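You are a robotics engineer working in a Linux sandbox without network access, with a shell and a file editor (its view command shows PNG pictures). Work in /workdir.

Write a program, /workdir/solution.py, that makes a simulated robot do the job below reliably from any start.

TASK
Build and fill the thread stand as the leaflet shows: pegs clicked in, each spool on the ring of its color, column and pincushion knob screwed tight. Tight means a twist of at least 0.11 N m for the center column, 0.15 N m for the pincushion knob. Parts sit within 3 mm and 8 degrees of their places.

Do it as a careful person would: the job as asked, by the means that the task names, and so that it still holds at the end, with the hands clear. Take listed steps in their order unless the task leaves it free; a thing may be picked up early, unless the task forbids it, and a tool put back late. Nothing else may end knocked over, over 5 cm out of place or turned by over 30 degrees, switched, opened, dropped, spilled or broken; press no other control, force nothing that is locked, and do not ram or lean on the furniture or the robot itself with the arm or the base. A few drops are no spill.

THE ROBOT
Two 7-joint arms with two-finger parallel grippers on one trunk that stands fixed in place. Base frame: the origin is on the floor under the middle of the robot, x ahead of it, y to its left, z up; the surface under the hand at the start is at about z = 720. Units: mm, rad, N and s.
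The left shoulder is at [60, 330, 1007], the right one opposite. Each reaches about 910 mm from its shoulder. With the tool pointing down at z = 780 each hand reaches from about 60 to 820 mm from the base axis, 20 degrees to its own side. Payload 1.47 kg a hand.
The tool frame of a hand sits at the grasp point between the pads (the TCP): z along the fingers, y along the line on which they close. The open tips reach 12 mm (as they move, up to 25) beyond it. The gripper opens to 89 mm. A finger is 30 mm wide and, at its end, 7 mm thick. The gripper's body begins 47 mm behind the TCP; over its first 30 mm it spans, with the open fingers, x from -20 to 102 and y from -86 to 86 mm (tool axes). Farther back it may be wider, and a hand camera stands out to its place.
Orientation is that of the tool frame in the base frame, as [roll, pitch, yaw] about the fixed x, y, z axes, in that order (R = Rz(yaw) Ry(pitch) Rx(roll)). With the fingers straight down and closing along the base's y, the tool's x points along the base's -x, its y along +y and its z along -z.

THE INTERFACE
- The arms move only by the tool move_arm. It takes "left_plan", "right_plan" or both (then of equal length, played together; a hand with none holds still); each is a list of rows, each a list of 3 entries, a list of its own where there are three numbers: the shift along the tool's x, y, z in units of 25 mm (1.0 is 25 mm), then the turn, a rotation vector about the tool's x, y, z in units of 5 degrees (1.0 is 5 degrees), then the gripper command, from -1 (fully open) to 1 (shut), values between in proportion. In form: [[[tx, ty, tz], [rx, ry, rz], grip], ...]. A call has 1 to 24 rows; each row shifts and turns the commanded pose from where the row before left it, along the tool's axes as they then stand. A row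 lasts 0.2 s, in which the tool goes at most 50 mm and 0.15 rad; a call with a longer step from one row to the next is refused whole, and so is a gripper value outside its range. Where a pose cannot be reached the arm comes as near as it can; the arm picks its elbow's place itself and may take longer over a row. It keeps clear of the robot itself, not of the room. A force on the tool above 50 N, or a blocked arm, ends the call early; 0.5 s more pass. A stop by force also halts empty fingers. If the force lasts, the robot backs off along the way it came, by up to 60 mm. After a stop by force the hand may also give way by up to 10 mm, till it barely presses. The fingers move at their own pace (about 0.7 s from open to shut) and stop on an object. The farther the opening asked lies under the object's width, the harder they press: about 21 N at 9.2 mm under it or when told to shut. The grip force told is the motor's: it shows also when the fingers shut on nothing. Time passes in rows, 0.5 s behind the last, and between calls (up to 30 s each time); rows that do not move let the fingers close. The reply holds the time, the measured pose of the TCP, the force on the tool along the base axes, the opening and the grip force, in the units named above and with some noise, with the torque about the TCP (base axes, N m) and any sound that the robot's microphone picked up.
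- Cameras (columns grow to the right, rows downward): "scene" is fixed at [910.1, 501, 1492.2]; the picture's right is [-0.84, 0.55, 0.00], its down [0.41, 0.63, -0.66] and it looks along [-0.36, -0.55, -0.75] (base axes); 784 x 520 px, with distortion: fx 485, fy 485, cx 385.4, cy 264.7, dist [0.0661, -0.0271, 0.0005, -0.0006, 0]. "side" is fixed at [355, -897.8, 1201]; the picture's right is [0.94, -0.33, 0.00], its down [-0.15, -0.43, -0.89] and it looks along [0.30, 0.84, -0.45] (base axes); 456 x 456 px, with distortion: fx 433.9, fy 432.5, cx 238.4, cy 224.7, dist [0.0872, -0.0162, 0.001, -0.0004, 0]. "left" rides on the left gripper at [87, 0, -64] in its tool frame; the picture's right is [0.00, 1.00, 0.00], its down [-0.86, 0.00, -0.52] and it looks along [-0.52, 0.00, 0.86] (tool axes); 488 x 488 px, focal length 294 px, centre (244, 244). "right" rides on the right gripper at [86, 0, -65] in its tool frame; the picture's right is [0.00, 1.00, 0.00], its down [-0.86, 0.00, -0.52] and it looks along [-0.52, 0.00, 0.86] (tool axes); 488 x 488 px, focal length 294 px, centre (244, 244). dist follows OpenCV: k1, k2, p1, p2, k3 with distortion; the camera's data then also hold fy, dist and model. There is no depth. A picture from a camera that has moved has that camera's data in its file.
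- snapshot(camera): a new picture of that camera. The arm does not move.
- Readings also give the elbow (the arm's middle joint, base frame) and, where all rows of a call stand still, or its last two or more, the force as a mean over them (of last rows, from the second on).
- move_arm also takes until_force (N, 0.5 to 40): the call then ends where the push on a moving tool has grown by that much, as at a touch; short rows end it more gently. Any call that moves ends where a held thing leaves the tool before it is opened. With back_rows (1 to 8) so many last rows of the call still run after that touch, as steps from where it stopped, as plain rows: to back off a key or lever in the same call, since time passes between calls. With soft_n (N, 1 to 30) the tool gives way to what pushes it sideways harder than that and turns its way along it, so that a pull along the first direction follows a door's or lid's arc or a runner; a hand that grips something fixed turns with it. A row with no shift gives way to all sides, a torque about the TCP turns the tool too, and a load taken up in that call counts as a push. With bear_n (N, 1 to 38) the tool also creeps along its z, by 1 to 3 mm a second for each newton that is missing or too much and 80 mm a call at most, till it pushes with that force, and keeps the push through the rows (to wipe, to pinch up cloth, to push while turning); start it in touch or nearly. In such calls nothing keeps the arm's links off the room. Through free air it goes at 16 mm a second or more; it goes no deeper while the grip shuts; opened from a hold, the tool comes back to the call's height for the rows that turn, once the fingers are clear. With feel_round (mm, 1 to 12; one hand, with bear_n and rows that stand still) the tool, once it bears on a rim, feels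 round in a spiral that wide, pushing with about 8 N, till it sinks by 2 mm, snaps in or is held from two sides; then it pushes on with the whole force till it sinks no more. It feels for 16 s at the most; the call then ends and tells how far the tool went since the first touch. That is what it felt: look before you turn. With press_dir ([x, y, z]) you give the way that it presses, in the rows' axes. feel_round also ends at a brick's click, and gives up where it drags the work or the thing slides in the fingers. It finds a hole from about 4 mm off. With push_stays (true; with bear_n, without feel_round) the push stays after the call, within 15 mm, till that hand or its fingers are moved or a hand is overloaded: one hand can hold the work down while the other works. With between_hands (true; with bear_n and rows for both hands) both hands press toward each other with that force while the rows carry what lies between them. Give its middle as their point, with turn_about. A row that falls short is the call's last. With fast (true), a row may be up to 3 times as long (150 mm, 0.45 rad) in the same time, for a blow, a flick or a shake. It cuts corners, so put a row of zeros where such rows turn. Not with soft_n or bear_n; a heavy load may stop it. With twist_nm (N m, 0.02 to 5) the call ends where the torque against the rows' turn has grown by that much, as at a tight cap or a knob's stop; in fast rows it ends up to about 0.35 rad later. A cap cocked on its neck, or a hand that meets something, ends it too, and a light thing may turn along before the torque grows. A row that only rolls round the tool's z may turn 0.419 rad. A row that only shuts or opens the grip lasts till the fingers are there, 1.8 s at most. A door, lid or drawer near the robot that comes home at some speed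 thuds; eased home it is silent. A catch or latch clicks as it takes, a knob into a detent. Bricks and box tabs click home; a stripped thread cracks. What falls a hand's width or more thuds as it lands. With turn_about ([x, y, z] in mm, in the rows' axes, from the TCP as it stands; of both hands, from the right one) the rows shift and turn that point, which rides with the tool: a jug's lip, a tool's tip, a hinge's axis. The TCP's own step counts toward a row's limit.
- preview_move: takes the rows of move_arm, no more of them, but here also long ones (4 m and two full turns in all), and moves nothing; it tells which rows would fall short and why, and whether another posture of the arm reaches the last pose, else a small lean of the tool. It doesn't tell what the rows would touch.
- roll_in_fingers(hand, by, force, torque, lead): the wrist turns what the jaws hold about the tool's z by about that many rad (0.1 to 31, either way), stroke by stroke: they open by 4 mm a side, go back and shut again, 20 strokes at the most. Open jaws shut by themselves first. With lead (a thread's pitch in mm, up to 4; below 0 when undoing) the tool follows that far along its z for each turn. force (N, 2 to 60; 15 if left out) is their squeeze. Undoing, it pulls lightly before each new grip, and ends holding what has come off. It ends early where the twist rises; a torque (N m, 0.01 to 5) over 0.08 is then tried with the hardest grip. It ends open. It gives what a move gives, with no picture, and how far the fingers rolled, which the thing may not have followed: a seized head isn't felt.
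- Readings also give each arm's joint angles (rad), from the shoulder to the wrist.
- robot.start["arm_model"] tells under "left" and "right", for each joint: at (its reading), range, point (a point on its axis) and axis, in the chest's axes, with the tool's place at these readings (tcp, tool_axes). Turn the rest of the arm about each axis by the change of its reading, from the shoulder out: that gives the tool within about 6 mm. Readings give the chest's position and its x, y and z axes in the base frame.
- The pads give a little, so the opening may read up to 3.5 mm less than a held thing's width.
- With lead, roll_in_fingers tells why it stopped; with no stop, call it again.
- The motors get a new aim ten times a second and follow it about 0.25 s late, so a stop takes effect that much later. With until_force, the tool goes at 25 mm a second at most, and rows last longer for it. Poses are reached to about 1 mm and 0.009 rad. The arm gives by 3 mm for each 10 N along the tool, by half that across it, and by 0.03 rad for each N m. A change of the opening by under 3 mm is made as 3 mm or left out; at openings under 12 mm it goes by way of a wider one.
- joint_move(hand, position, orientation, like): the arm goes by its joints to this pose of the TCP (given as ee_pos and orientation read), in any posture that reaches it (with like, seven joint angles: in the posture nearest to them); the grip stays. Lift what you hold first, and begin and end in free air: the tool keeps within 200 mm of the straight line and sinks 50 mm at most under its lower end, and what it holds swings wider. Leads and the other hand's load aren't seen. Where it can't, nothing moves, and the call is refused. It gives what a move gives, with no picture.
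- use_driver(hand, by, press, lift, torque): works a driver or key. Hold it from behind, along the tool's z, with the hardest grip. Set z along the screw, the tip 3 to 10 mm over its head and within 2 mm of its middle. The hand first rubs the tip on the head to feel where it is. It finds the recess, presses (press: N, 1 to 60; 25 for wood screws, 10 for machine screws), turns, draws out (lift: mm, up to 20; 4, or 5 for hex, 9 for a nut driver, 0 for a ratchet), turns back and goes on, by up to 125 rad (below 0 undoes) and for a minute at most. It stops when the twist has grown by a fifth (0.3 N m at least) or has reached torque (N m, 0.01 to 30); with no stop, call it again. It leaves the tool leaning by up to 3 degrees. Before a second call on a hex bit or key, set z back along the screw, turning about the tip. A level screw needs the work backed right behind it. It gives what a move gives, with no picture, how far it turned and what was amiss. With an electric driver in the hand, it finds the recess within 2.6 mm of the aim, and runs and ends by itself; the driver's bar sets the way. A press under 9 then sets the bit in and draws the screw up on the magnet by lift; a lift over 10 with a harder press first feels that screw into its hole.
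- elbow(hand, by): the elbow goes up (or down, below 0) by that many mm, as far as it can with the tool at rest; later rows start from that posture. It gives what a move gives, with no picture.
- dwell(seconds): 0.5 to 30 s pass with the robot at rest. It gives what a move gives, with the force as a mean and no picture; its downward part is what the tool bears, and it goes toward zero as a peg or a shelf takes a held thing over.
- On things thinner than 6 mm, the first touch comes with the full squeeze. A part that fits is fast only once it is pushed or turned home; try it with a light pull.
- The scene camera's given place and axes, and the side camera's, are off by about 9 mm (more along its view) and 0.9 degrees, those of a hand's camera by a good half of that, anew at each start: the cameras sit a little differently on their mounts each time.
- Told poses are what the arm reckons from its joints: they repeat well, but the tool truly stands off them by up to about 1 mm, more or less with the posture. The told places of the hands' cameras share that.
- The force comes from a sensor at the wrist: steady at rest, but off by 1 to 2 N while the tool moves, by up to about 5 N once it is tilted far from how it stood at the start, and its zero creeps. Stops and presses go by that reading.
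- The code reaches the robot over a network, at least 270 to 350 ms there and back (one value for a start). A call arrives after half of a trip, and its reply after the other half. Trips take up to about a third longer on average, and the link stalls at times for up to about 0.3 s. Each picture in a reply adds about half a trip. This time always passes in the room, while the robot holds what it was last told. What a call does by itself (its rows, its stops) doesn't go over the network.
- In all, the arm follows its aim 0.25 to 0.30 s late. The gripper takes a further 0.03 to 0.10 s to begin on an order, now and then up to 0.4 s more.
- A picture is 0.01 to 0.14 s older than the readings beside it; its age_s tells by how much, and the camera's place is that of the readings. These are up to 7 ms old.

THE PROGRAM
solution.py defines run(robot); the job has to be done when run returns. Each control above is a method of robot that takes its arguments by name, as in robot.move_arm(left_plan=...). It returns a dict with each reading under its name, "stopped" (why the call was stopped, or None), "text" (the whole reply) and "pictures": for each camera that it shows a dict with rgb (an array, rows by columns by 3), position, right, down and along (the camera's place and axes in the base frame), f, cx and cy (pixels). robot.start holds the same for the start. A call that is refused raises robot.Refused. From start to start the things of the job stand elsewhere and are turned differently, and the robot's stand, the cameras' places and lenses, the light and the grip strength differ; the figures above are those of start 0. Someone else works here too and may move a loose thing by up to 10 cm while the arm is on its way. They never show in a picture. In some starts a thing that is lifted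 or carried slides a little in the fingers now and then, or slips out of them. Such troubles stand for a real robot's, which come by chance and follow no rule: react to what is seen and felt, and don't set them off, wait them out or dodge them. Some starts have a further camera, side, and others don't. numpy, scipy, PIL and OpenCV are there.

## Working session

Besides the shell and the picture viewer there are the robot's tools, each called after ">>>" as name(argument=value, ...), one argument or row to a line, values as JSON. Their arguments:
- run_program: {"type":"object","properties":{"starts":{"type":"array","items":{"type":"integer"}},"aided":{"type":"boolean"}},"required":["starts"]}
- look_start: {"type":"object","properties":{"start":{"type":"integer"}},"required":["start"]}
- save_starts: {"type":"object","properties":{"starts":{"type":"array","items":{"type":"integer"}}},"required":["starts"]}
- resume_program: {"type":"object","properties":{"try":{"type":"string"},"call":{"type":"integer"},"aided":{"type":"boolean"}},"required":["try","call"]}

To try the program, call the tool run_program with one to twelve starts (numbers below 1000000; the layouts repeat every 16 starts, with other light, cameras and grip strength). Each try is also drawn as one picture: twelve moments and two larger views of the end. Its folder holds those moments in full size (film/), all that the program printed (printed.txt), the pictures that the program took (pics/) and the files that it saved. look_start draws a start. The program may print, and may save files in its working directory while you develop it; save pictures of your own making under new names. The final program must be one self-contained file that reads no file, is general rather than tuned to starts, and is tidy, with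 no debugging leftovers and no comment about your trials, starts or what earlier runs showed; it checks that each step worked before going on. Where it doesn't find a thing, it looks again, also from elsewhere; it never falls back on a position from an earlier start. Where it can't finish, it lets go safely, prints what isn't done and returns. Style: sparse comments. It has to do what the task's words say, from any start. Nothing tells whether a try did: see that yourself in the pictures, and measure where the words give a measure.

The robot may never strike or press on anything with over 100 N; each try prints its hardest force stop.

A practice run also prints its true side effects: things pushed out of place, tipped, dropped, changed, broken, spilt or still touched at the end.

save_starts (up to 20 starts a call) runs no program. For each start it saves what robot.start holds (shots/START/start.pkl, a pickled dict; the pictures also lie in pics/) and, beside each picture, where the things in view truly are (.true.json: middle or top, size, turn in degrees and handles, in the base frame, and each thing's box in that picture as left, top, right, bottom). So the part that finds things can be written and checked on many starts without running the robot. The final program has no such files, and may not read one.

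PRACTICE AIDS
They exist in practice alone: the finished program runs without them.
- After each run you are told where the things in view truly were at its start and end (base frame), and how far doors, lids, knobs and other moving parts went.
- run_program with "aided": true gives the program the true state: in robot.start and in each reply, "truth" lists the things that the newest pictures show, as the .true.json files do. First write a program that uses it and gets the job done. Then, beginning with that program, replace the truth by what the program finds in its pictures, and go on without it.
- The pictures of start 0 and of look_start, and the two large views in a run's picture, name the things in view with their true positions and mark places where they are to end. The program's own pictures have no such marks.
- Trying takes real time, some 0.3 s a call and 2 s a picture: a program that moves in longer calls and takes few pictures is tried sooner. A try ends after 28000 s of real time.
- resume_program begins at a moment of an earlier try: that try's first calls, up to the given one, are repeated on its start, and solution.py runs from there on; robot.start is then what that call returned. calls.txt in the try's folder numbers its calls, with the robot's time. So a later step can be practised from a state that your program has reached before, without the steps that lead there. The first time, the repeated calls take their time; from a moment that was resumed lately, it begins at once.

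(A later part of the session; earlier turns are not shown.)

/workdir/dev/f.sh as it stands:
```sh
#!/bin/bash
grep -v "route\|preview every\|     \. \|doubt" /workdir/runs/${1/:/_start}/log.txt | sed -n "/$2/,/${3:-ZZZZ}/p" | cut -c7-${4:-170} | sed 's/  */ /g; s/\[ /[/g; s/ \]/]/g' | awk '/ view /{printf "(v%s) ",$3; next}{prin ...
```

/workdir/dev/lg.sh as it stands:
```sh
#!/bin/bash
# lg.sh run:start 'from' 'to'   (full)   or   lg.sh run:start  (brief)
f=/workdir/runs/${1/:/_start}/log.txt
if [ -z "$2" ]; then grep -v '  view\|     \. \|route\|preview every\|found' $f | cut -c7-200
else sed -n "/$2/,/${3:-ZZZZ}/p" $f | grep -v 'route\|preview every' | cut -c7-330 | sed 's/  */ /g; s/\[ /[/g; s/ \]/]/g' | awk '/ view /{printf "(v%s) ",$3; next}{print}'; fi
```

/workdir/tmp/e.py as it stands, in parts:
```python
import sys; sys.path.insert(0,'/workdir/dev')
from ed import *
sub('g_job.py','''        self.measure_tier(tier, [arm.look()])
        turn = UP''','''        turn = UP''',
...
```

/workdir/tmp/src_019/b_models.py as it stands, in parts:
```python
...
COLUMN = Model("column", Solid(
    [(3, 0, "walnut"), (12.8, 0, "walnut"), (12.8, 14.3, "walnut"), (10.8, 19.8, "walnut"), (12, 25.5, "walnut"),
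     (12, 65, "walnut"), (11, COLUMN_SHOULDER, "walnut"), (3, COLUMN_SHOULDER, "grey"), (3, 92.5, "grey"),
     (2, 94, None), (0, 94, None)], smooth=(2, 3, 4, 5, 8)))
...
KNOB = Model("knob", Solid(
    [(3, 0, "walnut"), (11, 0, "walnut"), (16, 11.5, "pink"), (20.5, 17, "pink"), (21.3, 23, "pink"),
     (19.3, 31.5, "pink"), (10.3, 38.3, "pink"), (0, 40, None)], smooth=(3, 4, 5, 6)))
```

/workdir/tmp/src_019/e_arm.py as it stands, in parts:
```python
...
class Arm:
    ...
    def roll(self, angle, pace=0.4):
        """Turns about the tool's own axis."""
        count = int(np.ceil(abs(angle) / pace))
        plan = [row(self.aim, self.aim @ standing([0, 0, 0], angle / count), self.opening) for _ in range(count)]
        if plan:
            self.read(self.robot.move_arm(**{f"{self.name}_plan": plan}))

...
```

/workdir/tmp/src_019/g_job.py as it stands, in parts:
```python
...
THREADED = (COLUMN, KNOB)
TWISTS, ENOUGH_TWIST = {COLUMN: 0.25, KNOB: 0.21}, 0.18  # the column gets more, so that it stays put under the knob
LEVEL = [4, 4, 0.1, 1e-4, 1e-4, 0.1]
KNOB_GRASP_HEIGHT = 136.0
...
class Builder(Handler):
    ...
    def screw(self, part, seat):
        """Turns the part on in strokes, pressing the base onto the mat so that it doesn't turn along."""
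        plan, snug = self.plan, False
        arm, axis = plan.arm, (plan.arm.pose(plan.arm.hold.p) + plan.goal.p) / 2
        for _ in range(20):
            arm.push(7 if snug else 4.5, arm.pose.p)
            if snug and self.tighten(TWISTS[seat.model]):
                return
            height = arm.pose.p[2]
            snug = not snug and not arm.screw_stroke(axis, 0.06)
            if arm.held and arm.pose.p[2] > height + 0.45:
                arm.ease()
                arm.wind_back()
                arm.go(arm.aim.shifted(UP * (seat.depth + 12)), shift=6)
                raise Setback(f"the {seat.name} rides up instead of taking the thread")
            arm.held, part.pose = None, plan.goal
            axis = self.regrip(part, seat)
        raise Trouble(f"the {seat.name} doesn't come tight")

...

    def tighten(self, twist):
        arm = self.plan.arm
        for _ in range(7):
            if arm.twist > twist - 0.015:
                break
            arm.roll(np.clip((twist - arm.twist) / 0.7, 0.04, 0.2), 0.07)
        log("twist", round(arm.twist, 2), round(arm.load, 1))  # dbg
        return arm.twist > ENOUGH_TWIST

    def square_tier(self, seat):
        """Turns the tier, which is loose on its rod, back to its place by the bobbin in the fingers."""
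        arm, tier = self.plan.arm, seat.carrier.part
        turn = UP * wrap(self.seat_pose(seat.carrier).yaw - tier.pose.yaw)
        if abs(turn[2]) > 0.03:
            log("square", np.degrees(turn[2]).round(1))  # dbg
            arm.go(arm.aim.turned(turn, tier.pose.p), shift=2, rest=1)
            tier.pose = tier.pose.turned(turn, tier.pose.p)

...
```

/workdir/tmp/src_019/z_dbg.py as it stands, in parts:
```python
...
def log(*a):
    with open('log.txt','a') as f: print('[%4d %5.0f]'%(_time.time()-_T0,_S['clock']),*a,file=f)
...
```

```bash
cd /workdir && for d in runs/019_*; do echo "$d $(grep -E '\] (twist|placed (center|pinc|bobbin tier))' $d/log.txt | sed 's/^\[[^]]*\] //' | tr '\n' ';') snaps $(grep -c 'heard: snap' $d/log.txt) pressed $(grep -c '] pressed' $d/log.txt)"; done; ls runs/019_start144 runs/019_start144/film | grep -v pkl; cat dev/sheet.py
```

```text
runs/019_start144 twist 0.18 3.3;twist 0.17 1.9;twist 0.16 4.0;twist 0.19 3.0;placed center column [ 0.  -0.3 -0.4] -0.0 0.61;placed bobbin tier [ 0.7 -0.1  0.4] -0.3 0.77;twist 0.27 6.5;placed pincushion knob [ 0.3 -0.7  1.2] -0.0 0.59; snaps 6 pressed 6
runs/019_start145 twist 0.24 8.1;placed center column [ 0.1 -0.3 -1. ] 0.0 0.7;placed bobbin tier [ 0.2 -0.5  1. ] -0.2 0.74;twist 0.24 6.8;placed pincushion knob [-0.1 -0.4  0.3] 0.0 0.65; snaps 6 pressed 6
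runs/019_start146 twist 0.27 7.5;placed center column [ 0.2 -0.6 -0.7] 0.0 0.45;placed bobbin tier [ 0.4 -0.3  0.4] -0.2 0.79;twist 0.21 7.2;placed pincushion knob [-0.2 -0.4  0.7] 0.0 0.73; snaps 6 pressed 6
runs/019_start147 twist 0.24 6.6;placed center column [-0.  -0.5 -0.6] 0.0 0.59;placed bobbin tier [ 0.4 -0.3  0.8] -0.3 0.77;twist 0.22 7.6;placed pincushion knob [-0.  -0.8  1.2] -0.0 0.66; snaps 6 pressed 6
runs/019_start148 twist 0.25 5.9;placed center column [-0.  -0.3 -0.3] -0.0 0.57;placed bobbin tier [ 0.3 -0.3  0.3] -0.3 0.77;twist 0.21 8.2;placed pincushion knob [-0.2 -0.9  0.5] 0.0 0.64; snaps 6 pressed 6
runs/019_start150 twist 0.25 6.3;placed center column [-0.  -0.5 -0.6] -0.0 0.65;placed bobbin tier [0.4 0.4 0.7] 0.1 0.77;twist 0.21 5.9;placed pincushion knob [ 0.1 -0.8  0.5] 0.0 0.64; snaps 6 pressed 6
runs/019_start151 twist 0.24 6.7;placed center column [-0.2 -0.3 -0.4] -0.0 0.47;placed bobbin tier [0.5 0.3 0.6] -0.3 0.78;twist 0.2 8.0;placed pincushion knob [-1.  -0.4  0.7] 0.0 0.76; snaps 6 pressed 6
runs/019_start152 twist 0.27 6.4;placed center column [ 0.1 -0.3 -0.2] -0.0 0.62;placed bobbin tier [ 0.3 -0.1  0.7] -0.2 0.75;twist 0.21 6.2;placed pincushion knob [-0.5 -0.4  0.8] 0.0 0.7; snaps 6 pressed 6
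runs/019_start154 twist 0.28 6.3;placed center column [ 0.2 -0.2 -0.4] 0.0 0.67;placed bobbin tier [ 0.2 -0.2  0.4] -0.0 0.75;twist 0.22 7.3;placed pincushion knob [ 0.2 -0.   0.8] 0.0 0.66; snaps 6 pressed 6
runs/019_start155 twist 0.26 7.7;placed center column [ 0.  -0.3 -1. ] 0.0 0.51;placed bobbin tier [ 0.3 -0.4  0.9] 0.0 0.77;twist 0.21 7.9;placed pincushion knob [-0.1 -0.6  0.6] -0.0 0.71; snaps 6 pressed 6
runs/019_start157 twist 0.28 6.6;placed center column [ 0.2 -0.4 -1. ] -0.0 0.73;placed bobbin tier [0.4 0.5 0.6] 0.0 0.74;twist 0.22 7.4;placed pincushion knob [ 0.2 -0.  -0.3] 0.0 0.69; snaps 6 pressed 6
runs/019_start159 twist 0.34 5.5;placed center column [-0.  -0.5 -0.4] 0.0 0.38;placed bobbin tier [ 0.  -0.8  0.8] -0.6 0.74;twist 0.21 7.7;placed pincushion knob [-0.6 -0.5  1. ] 0.0 0.77; snaps 6 pressed 6
runs/019_start144:
calls.txt
film
film.png
log.txt
pics
printed.txt
solution.py

runs/019_start144/film:
00_0s.png
01_35s.png
02_85s.png
03_155s.png
04_222s.png
05_312s.png
06_476s.png
07_653s.png
08_812s.png
09_949s.png
10_1169s.png
11_1367s.png
import sys, numpy as np
from PIL import Image, ImageDraw
def sheet(files, out, cols=3, scale=1.0, crop=None):
    ims=[]
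    for f in files:
        im=Image.open(f).convert('RGB') if isinstance(f,str) else Image.fromarray(f)
        if crop: im=im.crop(crop)
        if scale!=1: im=im.resize((int(im.width*scale),int(im.height*scale)),Image.LANCZOS)
        if isinstance(f,str): ImageDraw.Draw(im).text((3,3),f.split('/')[-1],fill=(255,255,0))
        ims.append(im)
    w=max(i.width for i in ims); h=max(i.height for i in ims)
    rows=(len(ims)+cols-1)//cols
    S=Image.new('RGB',(w*min(cols,len(ims)),h*rows))
    for k,i in enumerate(ims): S.paste(i,((k%cols)*w,(k//cols)*h))
    S.save(out)
if __name__=='__main__':
    crop=None
    a=sys.argv[1:]
    if a[0].startswith('crop='): crop=tuple(map(int,a[0][5:].split(','))); a=a[1:]
    sheet(a[3:],a[0],int(a[1]),float(a[2]),crop)
```

```bash
cd /workdir && dev/lg.sh 019:144 'center column' 'peg at yellow' | cut -c1-190 | tail -120
```

```text
 215] . r [644.8 -115.3 809.7] [-5. 0.01 -0.01] F [0. -0.2 -0.4] T 0.0 w 43.9 0.1 q [-0.7 1.9]
 218] . r [645.1 -115. 808.6] [-0.8 0. -0.] F [0. 0.1 -0.2] T 0.0 w 43.9 0.1 q [0. -2.]
(v28)  218] carrier base [644.9 -115.3 725.1] 30.3 0.73
 220] . r [645.3 -115.3 808.8] [-0.8 0. 0.01] F [0.1 -0.1 0.] T 0.0 w 43.9 0.1 q [0. -2.]
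 222] . r [645.3 -115.5 808.8] [-0.8 0. 0.] F [0.1 -0.2 0.2] T 0.03 w 23.2 21.6 q [0. -2.]
 223] . r [645.2 -115.5 808.8] [-0.8 0. 0.] F [0.3 -0.1 4.9] T 0.01 w 23.2 21.9 q [0. -2.]
 230] . r [644.8 -114.8 808.1] [-4.16 -0. -0.] F [-2. -1.1 4.] T 0.02 w 23.2 22.2 q [-0.6 1.1]
 233] . r [645.3 -115. 808.] [-5.13 -0. -0.] F [-0.9 0.7 3.9] T 0.02 w 23.2 21.5 q [-0.8 2.]
 234] . r [645.3 -114.9 808.] [-5.13 -0. -0.] F [0.5 0. -0.2] T 0.0 w 23.2 21.6 q [-0.8 2.]
 235] . r [645.3 -114.7 808.7] [-5.13 -0. -0.] F [0.2 0.2 0.] T 0.0 w 43.9 0.1 q [-0.8 2.]
 238] . r [644.9 -114.8 808.4] [-0.81 -0. 0.] F [0.2 -0.2 -0.1] T -0.01 w 43.9 0.0 q [-0. -2.]
(v29)  238] carrier base [645.3 -115.2 725.] 30.3 0.72
 240] . r [646.2 -115.5 808.5] [-0.81 -0. 0.] F [0.5 -0.1 0.] T 0.0 w 43.9 0.0 q [-0. -2.]
 242] . r [645.7 -115.7 808.1] [-0.81 0. 0.] F [0.4 -0.4 0.1] T 0.01 w 23.2 21.5 q [-0. -2.]
 243] . r [645.7 -115.7 808.1] [-0.81 0. 0.] F [-2.2 -1.2 4.8] T 0.0 w 23.2 22.3 q [-0. -2.]
 251] . r [645.1 -114.2 807.5] [-4.17 -0. -0.] F [-5. -0.9 5.2] T 0.01 w 23.2 21.8 q [-0.6 1.1]
 253] . r [645.9 -114.2 807.5] [-5. 0. -0.] F [-3.3 0.6 4.5] T 0.02 w 23.2 22.2 q [-0.8 1.8]
 255] . r [646. -116.3 808.4] [-5.01 0. -0.] F [0.3 -0.1 -1.] T -0.01 w 23.2 21.9 q [-0.8 1.9]
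 257] . r [646.5 -115.4 808.9] [-5.01 0. -0.] F [0.4 -0.1 -0.2] T 0.0 w 43.9 0.1 q [-0.8 1.9]
 260] . r [646.1 -115.2 809.7] [-0.8 -0. -0.] F [0.4 -0.4 -0.1] T -0.01 w 43.9 0.0 q [-0. -2.]
(v30)  260] carrier base [646.1 -116. 725.1] 30.6 0.73
 262] . r [645.3 -116.2 808.1] [-0.8 0.01 0.] F [0.6 -0.3 -0.2] T 0.0 w 43.9 0.0 q [-0. -2.]
 264] . r [645.4 -116.1 808.2] [-0.8 0.01 0.] F [0.9 0.6 0.] T 0.0 w 23.2 21.7 q [-0. -2.]
 265] . r [645.4 -116.1 808.2] [-0.8 0.01 0.] F [-1.1 0.5 5.6] T -0.01 w 23.2 21.9 q [-0. -2.]
 273] . r [645.7 -116. 807.6] [-4.16 -0.01 -0.] F [-5.9 -0.6 7.] T 0.03 w 23.2 22.5 q [-0.6 1.1]
 274] . r [645.8 -116.4 807.6] [-4.37 -0. -0.] F [0.1 0.1 0.] T -0.08 w 23.2 21.9 q [-0.7 1.3] | stopped in row 3 (right hand): the torque grew by the amount asked; the commanded pose is now
 276] . r [645.7 -116.3 807.6] [-4.37 -0. -0.] F [1.2 -2.4 -0.3] T -0.04 w 23.2 21.9 q [-0.7 1.3]
 277] . r [645.3 -114.8 807.5] [-4.37 -0. -0.] F [0.3 -0.1 -0.2] T 0.01 w 43.9 0.1 q [-0.7 1.3]
 280] . r [645.7 -115. 807.8] [-0.74 -0. -0.] F [0.2 0.1 0.2] T 0.01 w 43.9 0.1 q [0. -2.]
(v31)  280] carrier base [645.9 -116. 725.] 30.6 0.74
 282] . r [646.3 -116. 808.4] [-0.75 0. 0.01] F [0.5 0.2 0.] T 0.0 w 43.9 0.1 q [0. -2.]
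 283] . r [646.3 -116.1 808.5] [-0.75 0. 0.01] F [0.6 0.3 0.] T -0.03 w 23.2 21.5 q [0. -2.]
 284] . r [646.3 -116.2 808.5] [-0.75 0. 0.] F [-1.5 0. 5.7] T -0.03 w 23.2 22.4 q [0. -2.]
 286] . r [646.2 -116.1 808.4] [-0.75 0. 0.] F [-0.4 -0.3 6.6] T -0.01 w 23.2 21.8 q [0. -2.]
 287] . r [646.2 -116.2 808.4] [-0.94 0. -0.] F [0. -0.6 6.4] T 0.18 w 23.2 21.8 q [-0. -1.9]
 288] . r [646.2 -116.2 808.2] [-1.03 0. -0.] F [-0.4 -0.4 6.5] T 0.19 w 23.2 21.8 q [-0. -1.8]
 290] . r [646.2 -116.2 808.] [-1.12 -0. -0.] F [-0.1 -0.5 6.5] T 0.18 w 23.6 21.9 q [-0. -1.7]
 291] . r [646.1 -116. 807.3] [-1.22 0. -0.] F [0.7 0.1 4.3] T 0.12 w 23.2 21.7 q [-0.1 -1.6]
 292] . r [645.8 -115.9 806.8] [-1.4 0. -0.] F [1.3 0. 4.4] T 0.22 w 23.2 21.7 q [-0.1 -1.4]
 293] . r [645.9 -115.8 806.6] [-1.45 0. -0.] F [0. 0.1 3.7] T 0.12 w 23.2 22.3 q [-0.1 -1.4]
 295] . r [646.1 -115.8 806.1] [-1.64 -0. -0.] F [1.5 0. 3.3] T 0.18 w 23.2 22.5 q [-0.1 -1.2]
 295] twist 0.18 3.3
 296] . r [644.9 -116.3 806.1] [-1.64 -0. 0.] F [2.1 -0.6 0.3] T 0.05 w 23.2 21.6 q [-0.1 -1.2]
 297] . r [644.7 -116. 806.] [-1.64 -0. 0.] F [0.7 -0.2 0.2] T 0.0 w 43.9 0.0 q [-0.1 -1.2]
 298] . r [644.6 -116.2 806.2] [-0.5 0. 0.] F [0.4 0. -0.1] T 0.01 w 43.9 0.0 q [0.1 -2.3]
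(v32)  298] carrier base [645.1 -116.1 725.1] 30.4 0.66
 300] . r [644.9 -115.5 808.9] [-0.5 -0. 0.] F [0.4 -0.3 0.1] T 0.0 w 43.9 0.2 q [0.1 -2.3]
 302] . r [644.8 -115.8 808.8] [-0.5 -0. 0.] F [0. -1.1 0.3] T 0.0 w 23.6 22.7 q [0.1 -2.3]
 303] . r [644.8 -115.8 808.8] [-0.5 -0. 0.] F [-3.1 -2.2 6.4] T 0.0 w 23.6 22.0 q [0.1 -2.3]
 304] . r [645.1 -116. 808.7] [-0.52 -0. 0.] F [0.7 -0.6 -0.1] T -0.14 w 23.6 22.2 q [0.1 -2.2] | stopped in row 2 (right hand): the torque grew by the amount asked; the commanded pose is no
 305] . r [645.3 -116. 808.7] [-0.52 -0. 0.] F [-1.2 -2.5 0.5] T -0.04 w 23.6 21.7 q [0.1 -2.2]
 306] . r [645.1 -115.1 808.6] [-0.52 -0. 0.] F [0.3 0.5 0.2] T 0.0 w 43.9 0.0 q [0.1 -2.2]
 308] . r [644.9 -114.8 808.6] [-0.41 -0. 0.] F [0.3 0.1 -0.3] T 0.01 w 43.9 0.1 q [0.1 -2.3]
(v33)  308] carrier base [645.2 -116. 725.] 30.7 0.74
 309] . r [645.7 -116.5 808.5] [-0.41 -0. 0.] F [0.1 0.2 -0.1] T 0.01 w 43.9 0.0 q [0.1 -2.3]
 311] . r [645.7 -116.3 808.6] [-0.41 -0. 0.] F [0.4 0.6 -0.1] T -0.02 w 23.2 21.6 q [0.1 -2.3]
 312] . r [645.7 -116.3 808.5] [-0.41 -0. -0.] F [0.4 0.4 4.9] T -0.01 w 23.2 21.9 q [0.1 -2.3]
 313] . r [645.7 -116.3 808.5] [-0.41 -0. -0.] F [-1.3 -0.5 8.] T 0.0 w 23.2 21.8 q [0.1 -2.3]
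 315] . r [646. -116.7 807.5] [-0.6 0. -0.] F [1.1 -0.4 6.2] T 0.11 w 23.2 21.5 q [0.1 -2.2]
 316] . r [645.8 -116.6 806.6] [-0.79 0. 0.] F [0.3 0. 5.1] T 0.22 w 23.2 22.1 q [0. -2.]
 317] . r [645.7 -116.7 806.3] [-0.86 0. -0.] F [0.4 0.6 4.6] T 0.19 w 23.2 21.5 q [0. -1.9]
 319] . r [645.4 -116.7 805.9] [-0.96 0. -0.] F [1.2 0.5 3.6] T 0.14 w 23.2 21.6 q [-0. -1.8]
 320] . r [645.1 -116.3 805.4] [-1.13 -0. -0.] F [1.2 0.4 3.3] T 0.2 w 23.2 21.9 q [-0. -1.7]
 321] . r [645.2 -116.5 805.3] [-1.21 -0. -0.] F [1.5 0.9 3.7] T 0.17 w 23.2 22.0 q [-0.1 -1.6]
 322] . r [645.1 -116.5 804.9] [-1.34 0. -0.] F [3. 1.3 1.8] T 0.18 w 23.2 21.8 q [-0.1 -1.5]
 322] twist 0.17 1.9
 324] . r [645. -116.5 804.9] [-1.34 0. -0.] F [3. -0.3 1.9] T 0.18 w 23.2 21.7 q [-0.1 -1.5]
 325] . r [644.2 -115.5 804.1] [-1.35 -0. 0.] F [0.6 0. 0.1] T 0.0 w 43.6 0.0 q [-0.1 -1.5]
 327] . r [644.5 -115.5 804.4] [-0.47 -0. -0.] F [0.3 -0.3 0.] T 0.0 w 43.9 0.0 q [0.1 -2.3]
(v34)  327] carrier base [645.2 -116.4 725.] 30.6 0.62
 329] . r [645. -116.8 808.5] [-0.48 0. 0.01] F [0.6 0.2 0.] T 0.0 w 43.9 0.1 q [0.1 -2.3]
 330] . r [644.9 -116.6 808.4] [-0.48 0. 0.01] F [0.5 1. 0.2] T 0.01 w 23.2 21.9 q [0.1 -2.3]
 331] . r [644.9 -116.6 808.4] [-0.48 0. 0.01] F [-1.6 0.7 5.9] T 0.01 w 23.2 21.8 q [0.1 -2.3]
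 332] . r [645.1 -117.1 808.2] [-0.49 0. 0.01] F [0.9 0.1 0.] T -0.12 w 23.2 22.4 q [0.1 -2.3] | stopped in row 2 (right hand): the torque grew by the amount asked; the commanded pose is now
 333] . r [645.3 -116.7 808.2] [-0.49 0. 0.01] F [0.2 -2.8 0.5] T 0.0 w 23.2 22.0 q [0.1 -2.3]
 334] . r [644.9 -115.4 808.3] [-0.49 0. 0.01] F [0.2 0. 0.3] T 0.0 w 43.9 0.1 q [0.1 -2.3]
 336] . r [644.9 -115.3 808.3] [-0.4 0. 0.01] F [0.1 0.3 0.4] T 0.0 w 43.9 0.0 q [0.1 -2.3]
(v35)  336] carrier base [644.8 -116.4 725.] 31.4 0.7
 337] . r [645.5 -116.4 808.1] [-0.4 -0. 0.] F [0.1 -0.1 0.2] T 0.0 w 43.9 0.0 q [0.1 -2.3]
 339] . r [645.4 -116.5 808.1] [-0.4 -0. 0.] F [-0.1 -0.5 0.5] T -0.02 w 23.2 21.8 q [0.1 -2.3]
 340] . r [645.4 -116.5 808.1] [-0.41 -0. 0.] F [-1. -1.7 5.9] T -0.01 w 23.2 22.3 q [0.1 -2.3]
 341] . r [645.4 -116.5 808.1] [-0.4 -0. 0.] F [-0.1 -0.6 6.8] T -0.01 w 23.2 22.3 q [0.1 -2.3]
 343] . r [645.2 -116.9 807.3] [-0.6 0.01 -0.] F [0.6 -0.3 4.6] T 0.12 w 23.2 22.0 q [0.1 -2.2]
 344] . r [645.3 -116.9 806.5] [-0.78 0. -0.] F [0.1 -1.8 4.6] T 0.21 w 23.2 22.3 q [0. -2.]
 345] . r [645. -116.7 806.4] [-0.84 0. -0.01] F [0.9 0. 3.3] T 0.18 w 23.2 22.2 q [0. -1.9]
 346] . r [644.4 -116.2 806.2] [-0.94 0. -0.01] F [0.9 0.1 3.2] T 0.13 w 23.2 22.3 q [-0. -1.8]
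 348] . r [644.7 -116.5 805.7] [-1.11 0. -0.] F [-0.7 0. 4.] T 0.21 w 23.2 21.5 q [-0. -1.7]
 349] . r [644.5 -115.9 805.7] [-1.17 0. -0.01] F [2.8 1. 2.3] T 0.17 w 23.2 21.8 q [-0. -1.6]
 350] . r [644.6 -115.8 805.4] [-1.29 0. -0.] F [1. 0.9 4.2] T 0.16 w 23.2 22.3 q [-0.1 -1.5]
 350] twist 0.16 4.0
 352] . r [644.9 -116. 806.1] [-1.29 -0. 0.] F [0.3 -0.1 0.2] T 0.0 w 23.2 22.2 q [-0.1 -1.5]
 354] . r [644.6 -116. 806.4] [-1.29 -0. 0.] F [0.5 0.1 0.1] T 0.0 w 43.9 0.0 q [-0.1 -1.5]
 356] . r [644.1 -115.8 806.7] [-0.46 -0. -0.] F [0.4 -0.2 0.] T -0.01 w 43.9 0.0 q [0.1 -2.3]
(v36)  356] carrier base [644.9 -116.8 725.1] 31.2 0.64
 358] . r [644.9 -117.3 809.] [-0.47 -0. -0.] F [0.4 0.3 0.] T -0.01 w 43.9 0.1 q [0.1 -2.3]
 359] . r [645. -117.2 808.6] [-0.47 -0. 0.] F [-1.2 0.5 0.4] T 0.01 w 23.2 22.0 q [0.1 -2.3]
 360] . r [645. -117.2 808.6] [-0.47 -0. 0.] F [-3.1 -0.4 4.7] T 0.03 w 23.2 21.9 q [0.1 -2.3]
 361] . r [645.5 -117.7 808.5] [-0.48 0. 0.] F [0.8 0. 0.3] T -0.14 w 23.6 21.2 q [0.1 -2.3] | stopped in row 2 (right hand): the torque grew by the amount asked; the commanded pose is now t
 362] . r [645.3 -116.9 808.7] [-0.48 -0. 0.] F [0.3 -2.5 0.6] T -0.04 w 23.6 21.8 q [0.1 -2.3]
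 364] . r [645.1 -115.6 808.4] [-0.48 -0. 0.] F [0.5 0.1 0.3] T -0.01 w 43.9 0.0 q [0.1 -2.3]
 365] . r [645.1 -115.8 808.4] [-0.4 -0. 0.] F [0.5 0.3 0.] T -0.01 w 43.9 0.2 q [0.1 -2.3]
(v37)  365] carrier base [644.2 -116.3 725.] 32.4 0.7
 367] . r [644.5 -116.6 808.5] [-0.4 -0. 0.] F [0.5 0.1 0.] T 0.0 w 43.9 0.1 q [0.1 -2.3]
 368] . r [643.7 -115.9 808.5] [-0.4 -0. 0.] F [-2.1 0.9 0.6] T -0.03 w 23.2 21.5 q [0.1 -2.3]
 370] . r [643.7 -115.9 808.5] [-0.4 -0. 0.] F [-2.8 0.7 5.6] T -0.01 w 23.2 21.6 q [0.1 -2.3]
 371] . r [643.8 -115.9 808.5] [-0.4 0. -0.] F [-3.7 0.5 6.9] T 0.0 w 23.2 22.2 q [0.1 -2.3]
 372] . r [644.5 -116.6 807.8] [-0.59 0.01 -0.] F [-1. -0.3 5.9] T 0.12 w 23.2 22.1 q [0.1 -2.2]
 374] . r [644.9 -116.8 807.3] [-0.78 -0. -0.] F [-1.5 -0.8 4.5] T 0.18 w 23.2 21.9 q [0. -2.]
 375] . r [644.7 -116.9 807.] [-0.88 0. -0.] F [0.1 -0.8 3.1] T 0.13 w 23.2 21.8 q [0. -1.9]
 376] . r [644.4 -117. 806.5] [-1.05 0. 0.] F [0.3 -1.1 3.3] T 0.23 w 23.2 21.8 q [-0. -1.8]
 377] . r [644.4 -117. 806.4] [-1.09 0. -0.] F [-1.3 -1.2 4.2] T 0.21 w 23.2 21.8 q [-0. -1.7]
 378] . r [644.2 -116.9 806.2] [-1.15 0. -0.] F [-0.9 -0.6 3.9] T 0.13 w 23.2 22.1 q [-0. -1.7]
 380] . r [644. -116.9 805.4] [-1.32 0. -0.] F [0.1 -0.4 3.] T 0.19 w 23.2 21.7 q [-0.1 -1.5]
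 380] twist 0.19 3.0
 381] . r [643.7 -117. 805.4] [-1.32 0. -0.] F [2.4 -0.3 0.1] T 0.07 w 23.2 22.1 q [-0.1 -1.5]
 382] . r [643. -116.4 806.5] [-1.32 0. -0.] F [0.2 0.2 0.] T 0.0 w 30.8 0.0 q [-0.1 -1.5]
 384] . r [644. -115.7 886.6] [-1.32 0. -0.] F [0.6 -0.1 0.1] T 0.0 w 30.8 0.1 q [-0.1 -1.5]
(v38)  384] carrier base [643.8 -116. 725.] 32.2 0.76
 384] placed center column [0. -0.3 -0.4] -0.0 0.61
 384] ===== peg at yellow
```

View /workdir/runs/019_start144/film.png

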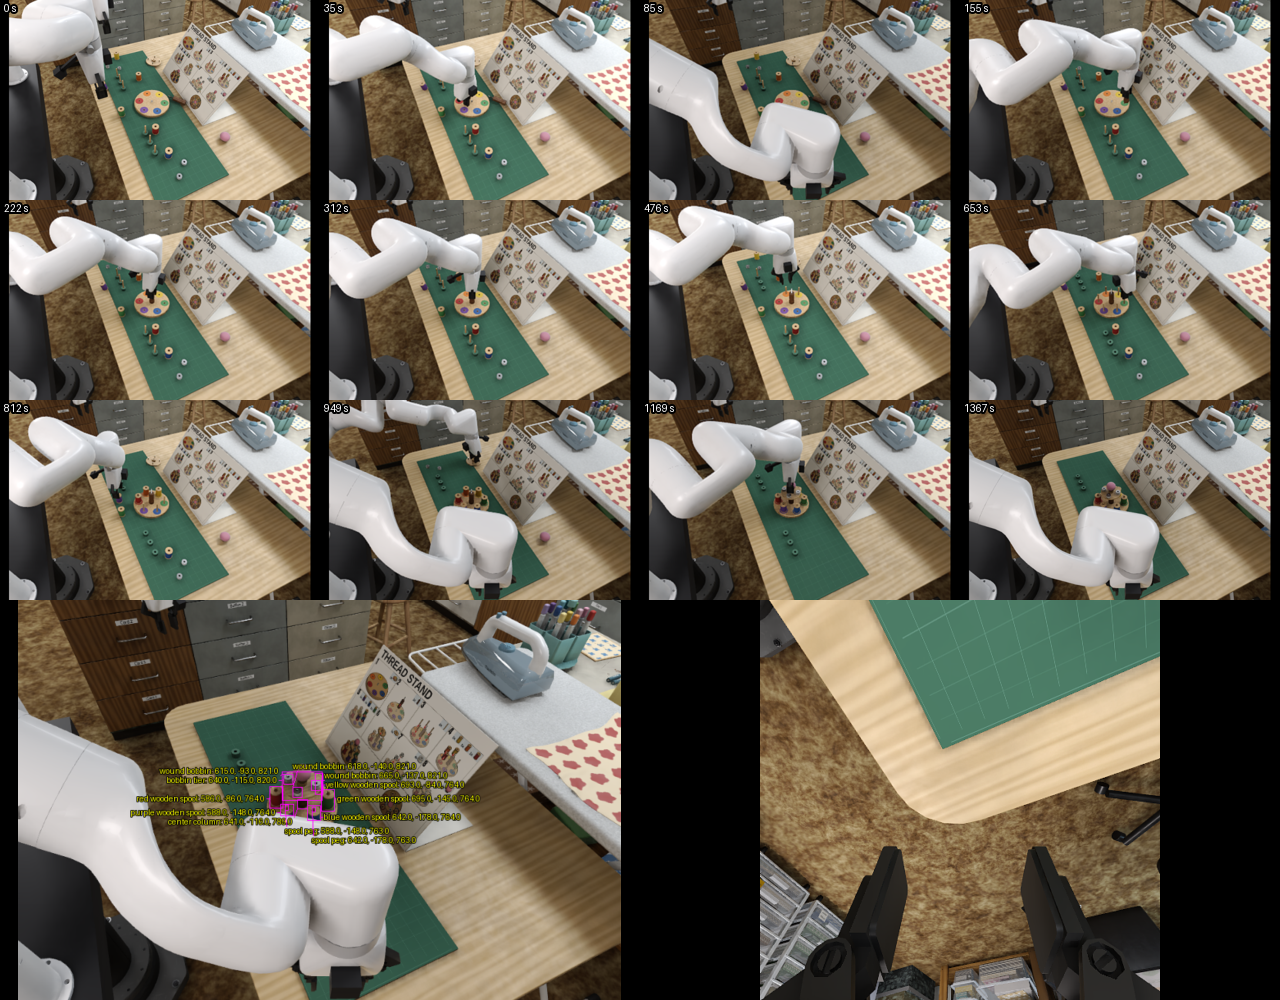

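```bash
cd /workdir && python3 - <<'EOF'
import sys; sys.path.insert(0,'/workdir/dev'); from ed import *
sub('g_job.py', '''TWISTS, ENOUGH_TWIST = {COLUMN: 0.25, KNOB: 0.21}, 0.18  # the column gets more, so that it stays put under the knob
''', '''TWISTS = {COLUMN: (0.25, 0.15), KNOB: (0.21, 0.18)}  # aimed at and enough; the column is to stay put under the knob
''',
'self.tighten(TWISTS[seat.model])','self.tighten(*TWISTS[seat.model])')
cut('g_job.py','    def tighten(self, twist):','    def square_tier', '''    def tighten(self, twist, enough):
        arm, peak = self.plan.arm, 0
        for _ in range(7):
            if peak > twist - 0.015:
                break
            arm.roll(np.clip((twist - arm.twist) / 0.7, 0.04, 0.2), 0.07)
            peak = max(peak, arm.twist)
        log("twist", round(peak, 2), round(arm.twist, 2), round(arm.load, 1))  # dbg
        return peak > enough

''')
EOF
grep -n "def tighten" -A14 src/g_job.py; dev/f.sh 019:150 'peg at red' 'peg at purple' | cut -c1-200; dev/f.sh 019:159 'peg at red' 'peg at purple' | cut -c1-200;  dev/f.sh 019:155 'bobbin 2' 'bobbin 3' | cut -c1-200; dev/f.sh 019:154 'purple spool' 'blue spool' | cut -c1-200
```

```text
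601:    def tighten(self, twist, enough):
602-        arm, peak = self.plan.arm, 0
603-        for _ in range(7):
604-            if peak > twist - 0.015:
605-                break
606-            arm.roll(np.clip((twist - arm.twist) / 0.7, 0.04, 0.2), 0.07)
607-            peak = max(peak, arm.twist)
608-        log("twist", round(peak, 2), round(arm.twist, 2), round(arm.load, 1))  # dbg
609-        return peak > enough
610-
611-    def square_tier(self, seat):
612-        """Turns the tier, which is loose on its rod, back to its place by the bobbin in the fingers."""
613-        arm, tier = self.plan.arm, seat.carrier.part
614-        turn = UP * wrap(self.seat_pose(seat.carrier).yaw - tier.pose.yaw)
615-        if abs(turn[2]) > 0.03:
 418] ===== peg at red
 418] plan peg left final pitch 0 w 7 depth 9.0 open 21 [551. 184.3 795.1 0.7 0. 0.] [591.8 -36. 798.9 0. 0. -0.]
(v41)  426] measure peg [551.6 184.4 758.] moved [0.6 0.1 0.] tilt 0.0 0.78 0.78
(v42)  428] measure peg [551.6 184.4 757.7] moved [-0. -0.1 -0.3] tilt 0.0 0.78 0.56
 434] gripped 6.8 [-0.5 -0.3 16.7]
(v43)  439] carrier base [645.7 -67. 724.8] 30.4 0.73
 442] SETBACK the left arm didn't get there: stopped in row 5 (left hand): the held thing left the tool; the commanded pose is now the measured one
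(v44) (v45)  452] found peg [612.3 -31.4 744.2] 90 0.62
 486] plan peg right pitch 90 w 7 depth 2.2 open 13 [591.4 -30.4 767.2 -0. 0. 0.] [486.8 25.5 751.2 -0.5 0. -0.]
 486] untangle [0.698, 0.408, -1.302, 2.0, 0.447, 1.073, -1.965]
(v46)  496] measure peg [611.9 -31.3 744.3] moved [-0.5 0.1 0.] tilt 90.0 0.71 0.71
(v47)  500] measure peg [611.9 -31.3 744.4] moved [0.1 -0. 0.2] tilt 90.0 0.71 0.64
 505] early touch [0.3 -0.2 -1.]
 507] gripped 6.8 [0.3 -0.2 21.8]
(v48)  515] set down [-0. 0.1 -0.1]
 518] plan peg right pitch 70 w 7 corner depth 1.8 open 21 [488. 24.8 754.7 -0.5 -0.2 -0.3] [537.9 61.5 777.4 -2.1 1.1 -0.6]
(v49)  524] measure peg [505.7 15.6 728.3] moved [0.7 0.5 0.] tilt 90.0 0.81 0.81
(v50)  526] measure peg [505.7 15.7 728.3] moved [0. 0.1 -0.] tilt 90.0 0.87 0.84
 531] early touch [0. -1.2 -0.6]
 533] gripped 6.8 [13.3 0.2 22.5]
(v51)  545] probe [0. 0.9] -14.3 0.6
 545] set down [0. 0.9 0.7]
 552] plan peg left final pitch 0 w 7 depth 9.0 open 21 [551.1 85.3 795. 0.2 0. 0.] [591.8 -36.4 798.9 0. 0. -0.]
(v52)  556] measure peg [551.2 84.4 757.8] moved [0.1 -0.9 -0.] tilt 0.4 0.77 0.78
(v53)  559] measure peg [551.2 84.4 757.7] moved [0. -0. -0.1] tilt 0.6 0.8 0.56
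 564] gripped 6.8 [-0.1 -0.2 16.]
(v54)  569] carrier base [645.9 -66.9 724.8] 30.4 0.76
(v55)  572] carrier base [645.8 -66.9 724.8] 30.4 0.77
 576] probe [0.8 -0.3] -4.1 0.0
 576] at [0.8 -0.3 7.9] 0.0
 581] pushed [-0.4 0.2 4.] 10.5 0
 596] pressed -0.5 1
 598] ===== peg at purple
 399] ===== peg at red
 399] plan peg left final pitch 0 w 7 depth 9.0 open 21 [550.1 334.3 795.2 1.9 0. 0.] [587.7 111.1 799.5 0. 0. -0.]
(v41)  404] measure peg [550.3 333.8 758.1] moved [0.2 -0.5 0.1] tilt 0.1 0.75 0.77
(v42)  406] measure peg [550.4 333.7 757.9] moved [0.1 -0. -0.2] tilt 0.0 0.77 0.54
 412] gripped 6.6 [0.3 0. 15.3]
 416] SETBACK the left arm didn't get there: stopped in row 9 (left hand): the held thing left the tool; the commanded pose is now the measured one
(v43) (v44)  424] found peg [565.3 227.7 728.8] 90 0.82
 424] plan peg left pitch 90 w 7 corner depth 1.8 open 21 [544.9 196.6 752.2 1. -0. 0.] [722.2 303. 752.2 3.1 -0. -0.]
(v45)  457] measure peg [565. 227.1 729.] moved [-0.2 -0.5 0.1] tilt 90.0 0.79 0.79
(v46)  460] measure peg [565. 227.1 728.9] moved [0. -0. -0.1] tilt 90.0 0.8 0.73
 464] early touch [-0.5 -0.6 -1.2]
 466] gripped 6.6 [-12.8 -0. 22.2]
(v47)  476] set down [0.3 0. -0.1]
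 479] plan peg left pitch 78 w 7 corner depth 1.8 open 21 [701.2 303. 754.4 3.1 -0. 0.2] [526.2 275.6 773.8 3.5 0.5 -1.3]
(v48)  482] measure peg [684.6 303.6 728.9] moved [-0.7 0.5 0.1] tilt 90.0 0.83 0.83
(v49)  484] measure peg [684.7 303.3 729.] moved [0.1 -0.2 0.] tilt 90.0 0.86 0.83
 489] early touch [0.1 -0.4 -1.2]
 491] gripped 6.6 [13.2 -0.4 22.1]
(v50)  501] probe [0.3 -0.7] -14.5 0.8
 501] set down [0.3 -0.7 0.5]
 504] plan peg left final pitch 0 w 7 depth 9.0 open 21 [550.5 283.7 795. 2.1 -0. 0.] [587.7 111.1 799.5 0. 0. -0.]
(v51)  510] measure peg [550. 284.1 757.9] moved [-0.5 0.4 0.1] tilt 0.2 0.78 0.78
(v52)  512] measure peg [550.1 284.1 757.8] moved [0. 0. -0.1] tilt 0.5 0.79 0.59
 518] gripped 6.6 [0.3 0.1 16.]
(v53)  524] carrier base [641.6 82.1 725.4] 31.6 0.74
(v54)  527] carrier base [641.5 82. 725.4] 31.6 0.78
 531] probe [-0.3 -0.6] -4.2 0.1
 531] at [-0.3 -0.6 7.8] 0.1
 535] pushed [0.1 -0.1 3.6] 10.2 0
 549] pressed -0.5 1
 551] ===== peg at purple
 934] ===== bobbin 2
 934] plan bobbin left final pitch 0 w 20.6 depth 4.2 open 34.6 [572.7 384.7 751.8 2.3 0. 0.] [622.4 3.3 839.7 2.1 0. -0.]
(v103)  939] measure bobbin [573.1 384.6 730.7] moved [0.4 -0.1 0.3] tilt 0.0 0.81 0.81
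(v104)  941] measure bobbin [573.1 384.7 730.7] moved [0.1 0. 0.] tilt 0.0 0.82 0.79
 946] gripped 20.3 [-0. -0.4 21.5]
 950] SETBACK the left arm didn't get there: stopped in row 10 (left hand): the held thing left the tool; the commanded pose is now the measured one
(v105) (v106)  959] found bobbin [579.3 156.5 730.7] 0 0.85
 959] plan bobbin left final pitch 5 w 20.6 depth 3.4 open 34.6 [580.5 156.5 753.1 3.1 0. -0.1] [623.2 2.5 840.7 2.3 -0.1 -0.1]
(v107)  964] measure bobbin [579.5 156.6 730.7] moved [0.2 0.2 0.1] tilt 0.0 0.77 0.77
 964] narrow 35
(v108)  968] measure bobbin [579.5 156.7 730.7] moved [0. 0. -0.1] tilt 0.0 0.81 0.8
 973] gripped 20.3 [-3. 0.2 21.8]
(v109)  977] carrier tier [645.7 -21.1 806.8] 43.3 0.76
 977] in hand [-0.4 -0. -0.4] [-0. 0. -0.] [0.65] slid [-1. -0.1 0.2] [0. 0. 0.] 0.66
(v110)  979] carrier tier [645.9 -21.4 806.8] 42.8 0.75
 984] probe [0.4 -0.4] -15.0 0.0
 984] at [0.4 -0.4 1.2] 0.0
(v111)  987] carrier tier [646. -21.5 806.8] 42.2 0.76
 987] placed bobbin 2 [0.2 -0.3 1.2] 0.0 0.72
 987] ===== bobbin 3
 88] found purple spool [455.7 166.9 740.3] 0 0.67
 88] found blue spool [698.2 -294.2 746.1] 0 0.72
 702] ===== purple spool
 708] plan purple spool left final pitch 0 w 30 depth 12.0 open 44 [455.7 166.9 763.3 1.6 0. 0.] [588.3 -47.6 785.3 1. 0. -0.]
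(v72)  711] measure purple spool [455.9 167.1 740.1] moved [0.3 0.2 -0.1] tilt 0.0 0.7 0.7
(v73)  713] measure purple spool [455.9 167.1 740.2] moved [-0. 0. 0.] tilt 0.0 0.4 0.31
(v74) (v75) (v76) (v77)  726] found purple spool [457.8 167.2 742.1] 6 0.46
 726] SETBACK the purple spool wasn't where it had been seen
 726] plan purple spool left final pitch 0 w 30 depth 12.0 open 44 [455.5 166.7 765. 1.6 0. -0.1] [588.3 -47.6 785.3 1. 0. -0.]
(v78)  730] measure purple spool [460.1 167.1 742.8] moved [2.3 -0.1 0.8] tilt 12.2 0.72 0.72
 730] SETBACK the purple spool lay otherwise than it had seemed
 734] plan purple spool right pitch 0 w 30 depth 12.0 open 44 [455.2 166.6 765.3 -1.1 0. -0.2] [503. 65. 769.3 -0.7 0. -0.]
(v79)  739] measure purple spool [460.3 166.9 742.7] moved [0.2 -0.3 -0.1] tilt 13.0 0.73 0.68
(v80)  741] measure purple spool [460.3 166.7 742.7] moved [0. -0.1 0.] tilt 13.2 0.73 0.71
 747] gripped 30.0 [-0.1 -0.3 13.]
(v81)  750] in hand [-1.1 -0.1 -0.6] [0.004 0.002 0.] [0.43] slid [-1.8 -0. 1.6] [0.03 0. 0.] 0.3
 754] set down [-0.2 0.3 -0.3]
 761] plan purple spool left final pitch 0 w 30 depth 12.0 open 44 [502.8 65.3 769.3 1. 0. -0.] [588.3 -47.6 785.3 1. 0. -0.]
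(v82)  766] measure purple spool [502.4 65.9 745.8] moved [-0.4 0.6 -0.4] tilt 0.0 0.84 0.84
(v83)  768] measure purple spool [502.4 65.9 745.7] moved [-0. 0. -0.1] tilt 0.1 0.82 0.78
 774] gripped 29.6 [-0.1 0.1 12.7]
(v84)  778] carrier base [642.2 -17.2 724.3] 29.7 0.72
 778] in hand [-0.3 0.2 0.] [0.004 -0. 0.] [0.58] slid [-0.7 0.2 0.3] [0.01 -0. 0.] 0.59
(v85)  781] carrier base [642.1 -17.2 724.3] 29.6 0.76
 789] probe [0.7 -0.7] -54.4 0.6
 789] at [0.7 -0.7 -0.4] 0.6
(v86)  792] carrier base [642.2 -17.1 724.3] 29.7 0.63
 792] placed purple spool [0.3 -0.1 -0.8] -0.0 0.66
 792] ===== blue spool
```

```bash
cd /workdir && grep -l "Traceback" runs/01[2-9]*/log.txt; grep -h -B1 -E "^(\S*Error|\S*Refused|Trouble|Setback|\S*Trouble)" runs/01[2-9]*/log.txt | cut -c1-200 | head -60; sed -n 135,250p src/c_view.py
```

```text
runs/012_start40/log.txt
runs/014_start97/log.txt
runs/015_start114/log.txt
    raise Trouble(f"there is no way to take the {parts[0].name}")
<run_path>.Trouble: there is no way to take the bobbin
--
    raise Trouble("it failed too often")
<run_path>.Trouble: it failed too often
        """The share of the model that lies in the picture and not behind the fingers or other things."""
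        points = pose(model.solids[0].core())
        return ((self.label(points) != UNSEEN) & self.uncovered(points, others)).mean()

    def normals(self, points, tangents):
        return unit((np.cross(points - self.camera.p, tangents) @ self.camera.R)[:, :2])

    def uncovered(self, points, others):
        seen = np.ones(len(points), bool)
        middle = points.mean(0) if len(points) else self.camera.p
        sight, spread = unit(self.camera.p - middle), np.linalg.norm(points - middle, axis=1).max(initial=0)
        for model, pose in others:
            offset = pose(model.middle) - middle
            if np.linalg.norm(offset - max(offset @ sight, 0) * sight) < model.size + spread:
                seen &= ~model.hides(pose.local(points), pose.local(self.camera.p))
        return seen

    def outline(self, model, pose, others=(), step=None):
        points, tangents = model.outline(pose.local(self.camera.p), step or 0.75 * model.step)
        points, tangents = pose(points), tangents @ pose.R.T
        seen = self.uncovered(points, others)
        return points[seen], self.normals(points[seen], tangents[seen])

    def surface(self, model, pose, others=()):
        eye = pose.local(self.camera.p)
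        seen = ((unit(eye - model.points) * model.normals).sum(1) > 0.3) & (model.materials != None)  # noqa: E711
        # A steel face looks grey only while it mirrors the ceiling.
        seen &= (model.materials != "steel") | (abs(pose.axis[2]) > 0.7)
        seen[seen] = ~model.hides(model.points[seen], eye) if seen.any() else []
        seen[seen] = self.uncovered(pose(model.points[seen]), others)
        return pose(model.points[seen]), np.where(model.materials == "steel", "grey", model.materials)[seen]

    def edges(self, points, normals, reach):
        """For each point, the offset in pixels to the best edge along its normal, and that edge's weight."""
        t = np.arange(-reach - 1.5, reach + 1.6, 0.5)
        at = (self.project(points)[:, None] + t[:, None] * normals[:, None]).astype(np.float32)
        profile = cv2.remap(self.smooth, at[..., 0], at[..., 1], cv2.INTER_LINEAR, borderMode=cv2.BORDER_REPLICATE)
        slope = np.linalg.norm(profile[:, 4:] - profile[:, :-4], axis=-1)
        before, here, after = slope[:, :-2], slope[:, 1:-1], slope[:, 2:]
        merit = np.sqrt(here) * ((here >= before) & (here > after)) / (1 + (t[3:-3] / reach) ** 2)
        best = (np.arange(len(points)), merit.argmax(1))
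        nudge = 0.25 * (before - after)[best] / np.minimum((before - 2 * here + after)[best], -1e-6)
        weight = here[best] / (here[best] + 0.5) * (merit[best] > 0) * (self.label(points) != UNSEEN)
        return t[3:-3][best[1]] + np.clip(nudge, -0.3, 0.3), weight


# ---------------------------------------------------------------- finding and measuring parts

def match(model, pose, views, shifts=np.zeros((1, 3)), others=()):
    """How well the views bear out the model at each shift of the pose, from 0 to 1."""
    hits, counts = {}, {}

    def tally(key, values, seen):
        hits[key] = hits.get(key, 0) + (values * seen).sum(1)
        counts[key] = counts.get(key, 0) + seen.sum(1)

    for view in views:
        points, materials = view.surface(model, pose, others)
        for material in set(materials):
            chosen = points[materials == material]
            thinning = 1 + len(chosen) // 60
            labels = view.label(chosen[::thinning] + shifts[:, None])
            tally(material, labels == LABEL[material], (labels != UNSEEN) * thinning)
        points, normals = view.outline(model, pose, others)
        index = view.index(points + shifts[:, None])
        tally("edge", view.ridges[(edge_bins(normals), *index)] / 255, view.labels[index] != UNSEEN)
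    if len(hits) < 2:
        return np.zeros(len(shifts))
    edge = hits.pop("edge") / (counts.pop("edge") + 8)
    weights = np.sqrt(list(counts.values())) + 1e-6
    shares = [(hits[key] + 0.1) / (counts[key] + 1) for key in counts]
    return edge * np.exp((weights * np.log(shares)).sum(0) / weights.sum(0))


def refine(model, pose, views, slack, others=()):
    """Fits the outline to the edges in the views. Slack: the expected error of the pose along and about the axes."""
    prior, moved = np.diag(1 / np.square(slack)), np.zeros(6)
    for reach in (5, 4, 3, 2, 2):
        centre, rows = pose(model.middle), []
        for view in views:
            points, normals = view.outline(model, pose, others)
            if len(points):
                offsets, weights = view.edges(points, normals, reach)
                q = view.camera.local(points)
                slopes = np.c_[normals, -(normals * q[:, :2]).sum(1) / q[:, 2]] * view.f / q[:, 2:] @ view.camera.R.T
                weights = weights * 150 / (len(points) + 30)
                rows.append(np.c_[slopes, np.cross(points - centre, slopes), offsets, weights])
        if not rows:
            break
        rows = np.vstack(rows)
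        slopes, offsets, step = rows[:, :6], rows[:, 6], np.zeros(6)
        for scale in np.array([1, 0.7, 0.5, 0.35, 0.25]) * reach:
            weighted = slopes.T * rows[:, 7] / (1 + ((slopes @ step - offsets) / scale) ** 2)
            step = np.linalg.solve(weighted @ slopes + prior, weighted @ offsets - prior @ moved)
        moved += step
        pose = pose.turned(step[3:], centre).shifted(step[:3])
    return pose


def grid(radius, step=1.0):
    line = np.arange(-round(radius / step), round(radius / step) + 1) * step
    return np.array([(x, y, 0.0) for x in line for y in line if np.hypot(x, y) <= radius + 1e-6])


def track(model, pose, views, slack, others, shifts, turns=(0,)):
    """The model's pose among the shifts and turns of a guess, and its match."""
    poses = [pose.turned(UP * turn, pose.p) for turn in turns]
    scores = np.array([match(model, turned, views, shifts, others) for turned in poses])
    turn, shift = np.unravel_index(scores.argmax(), scores.shape)
    pose = refine(model, poses[turn].shifted(shifts[shift]), views, slack, others)
    return pose, match(model, pose, views, others=others)[0]
```

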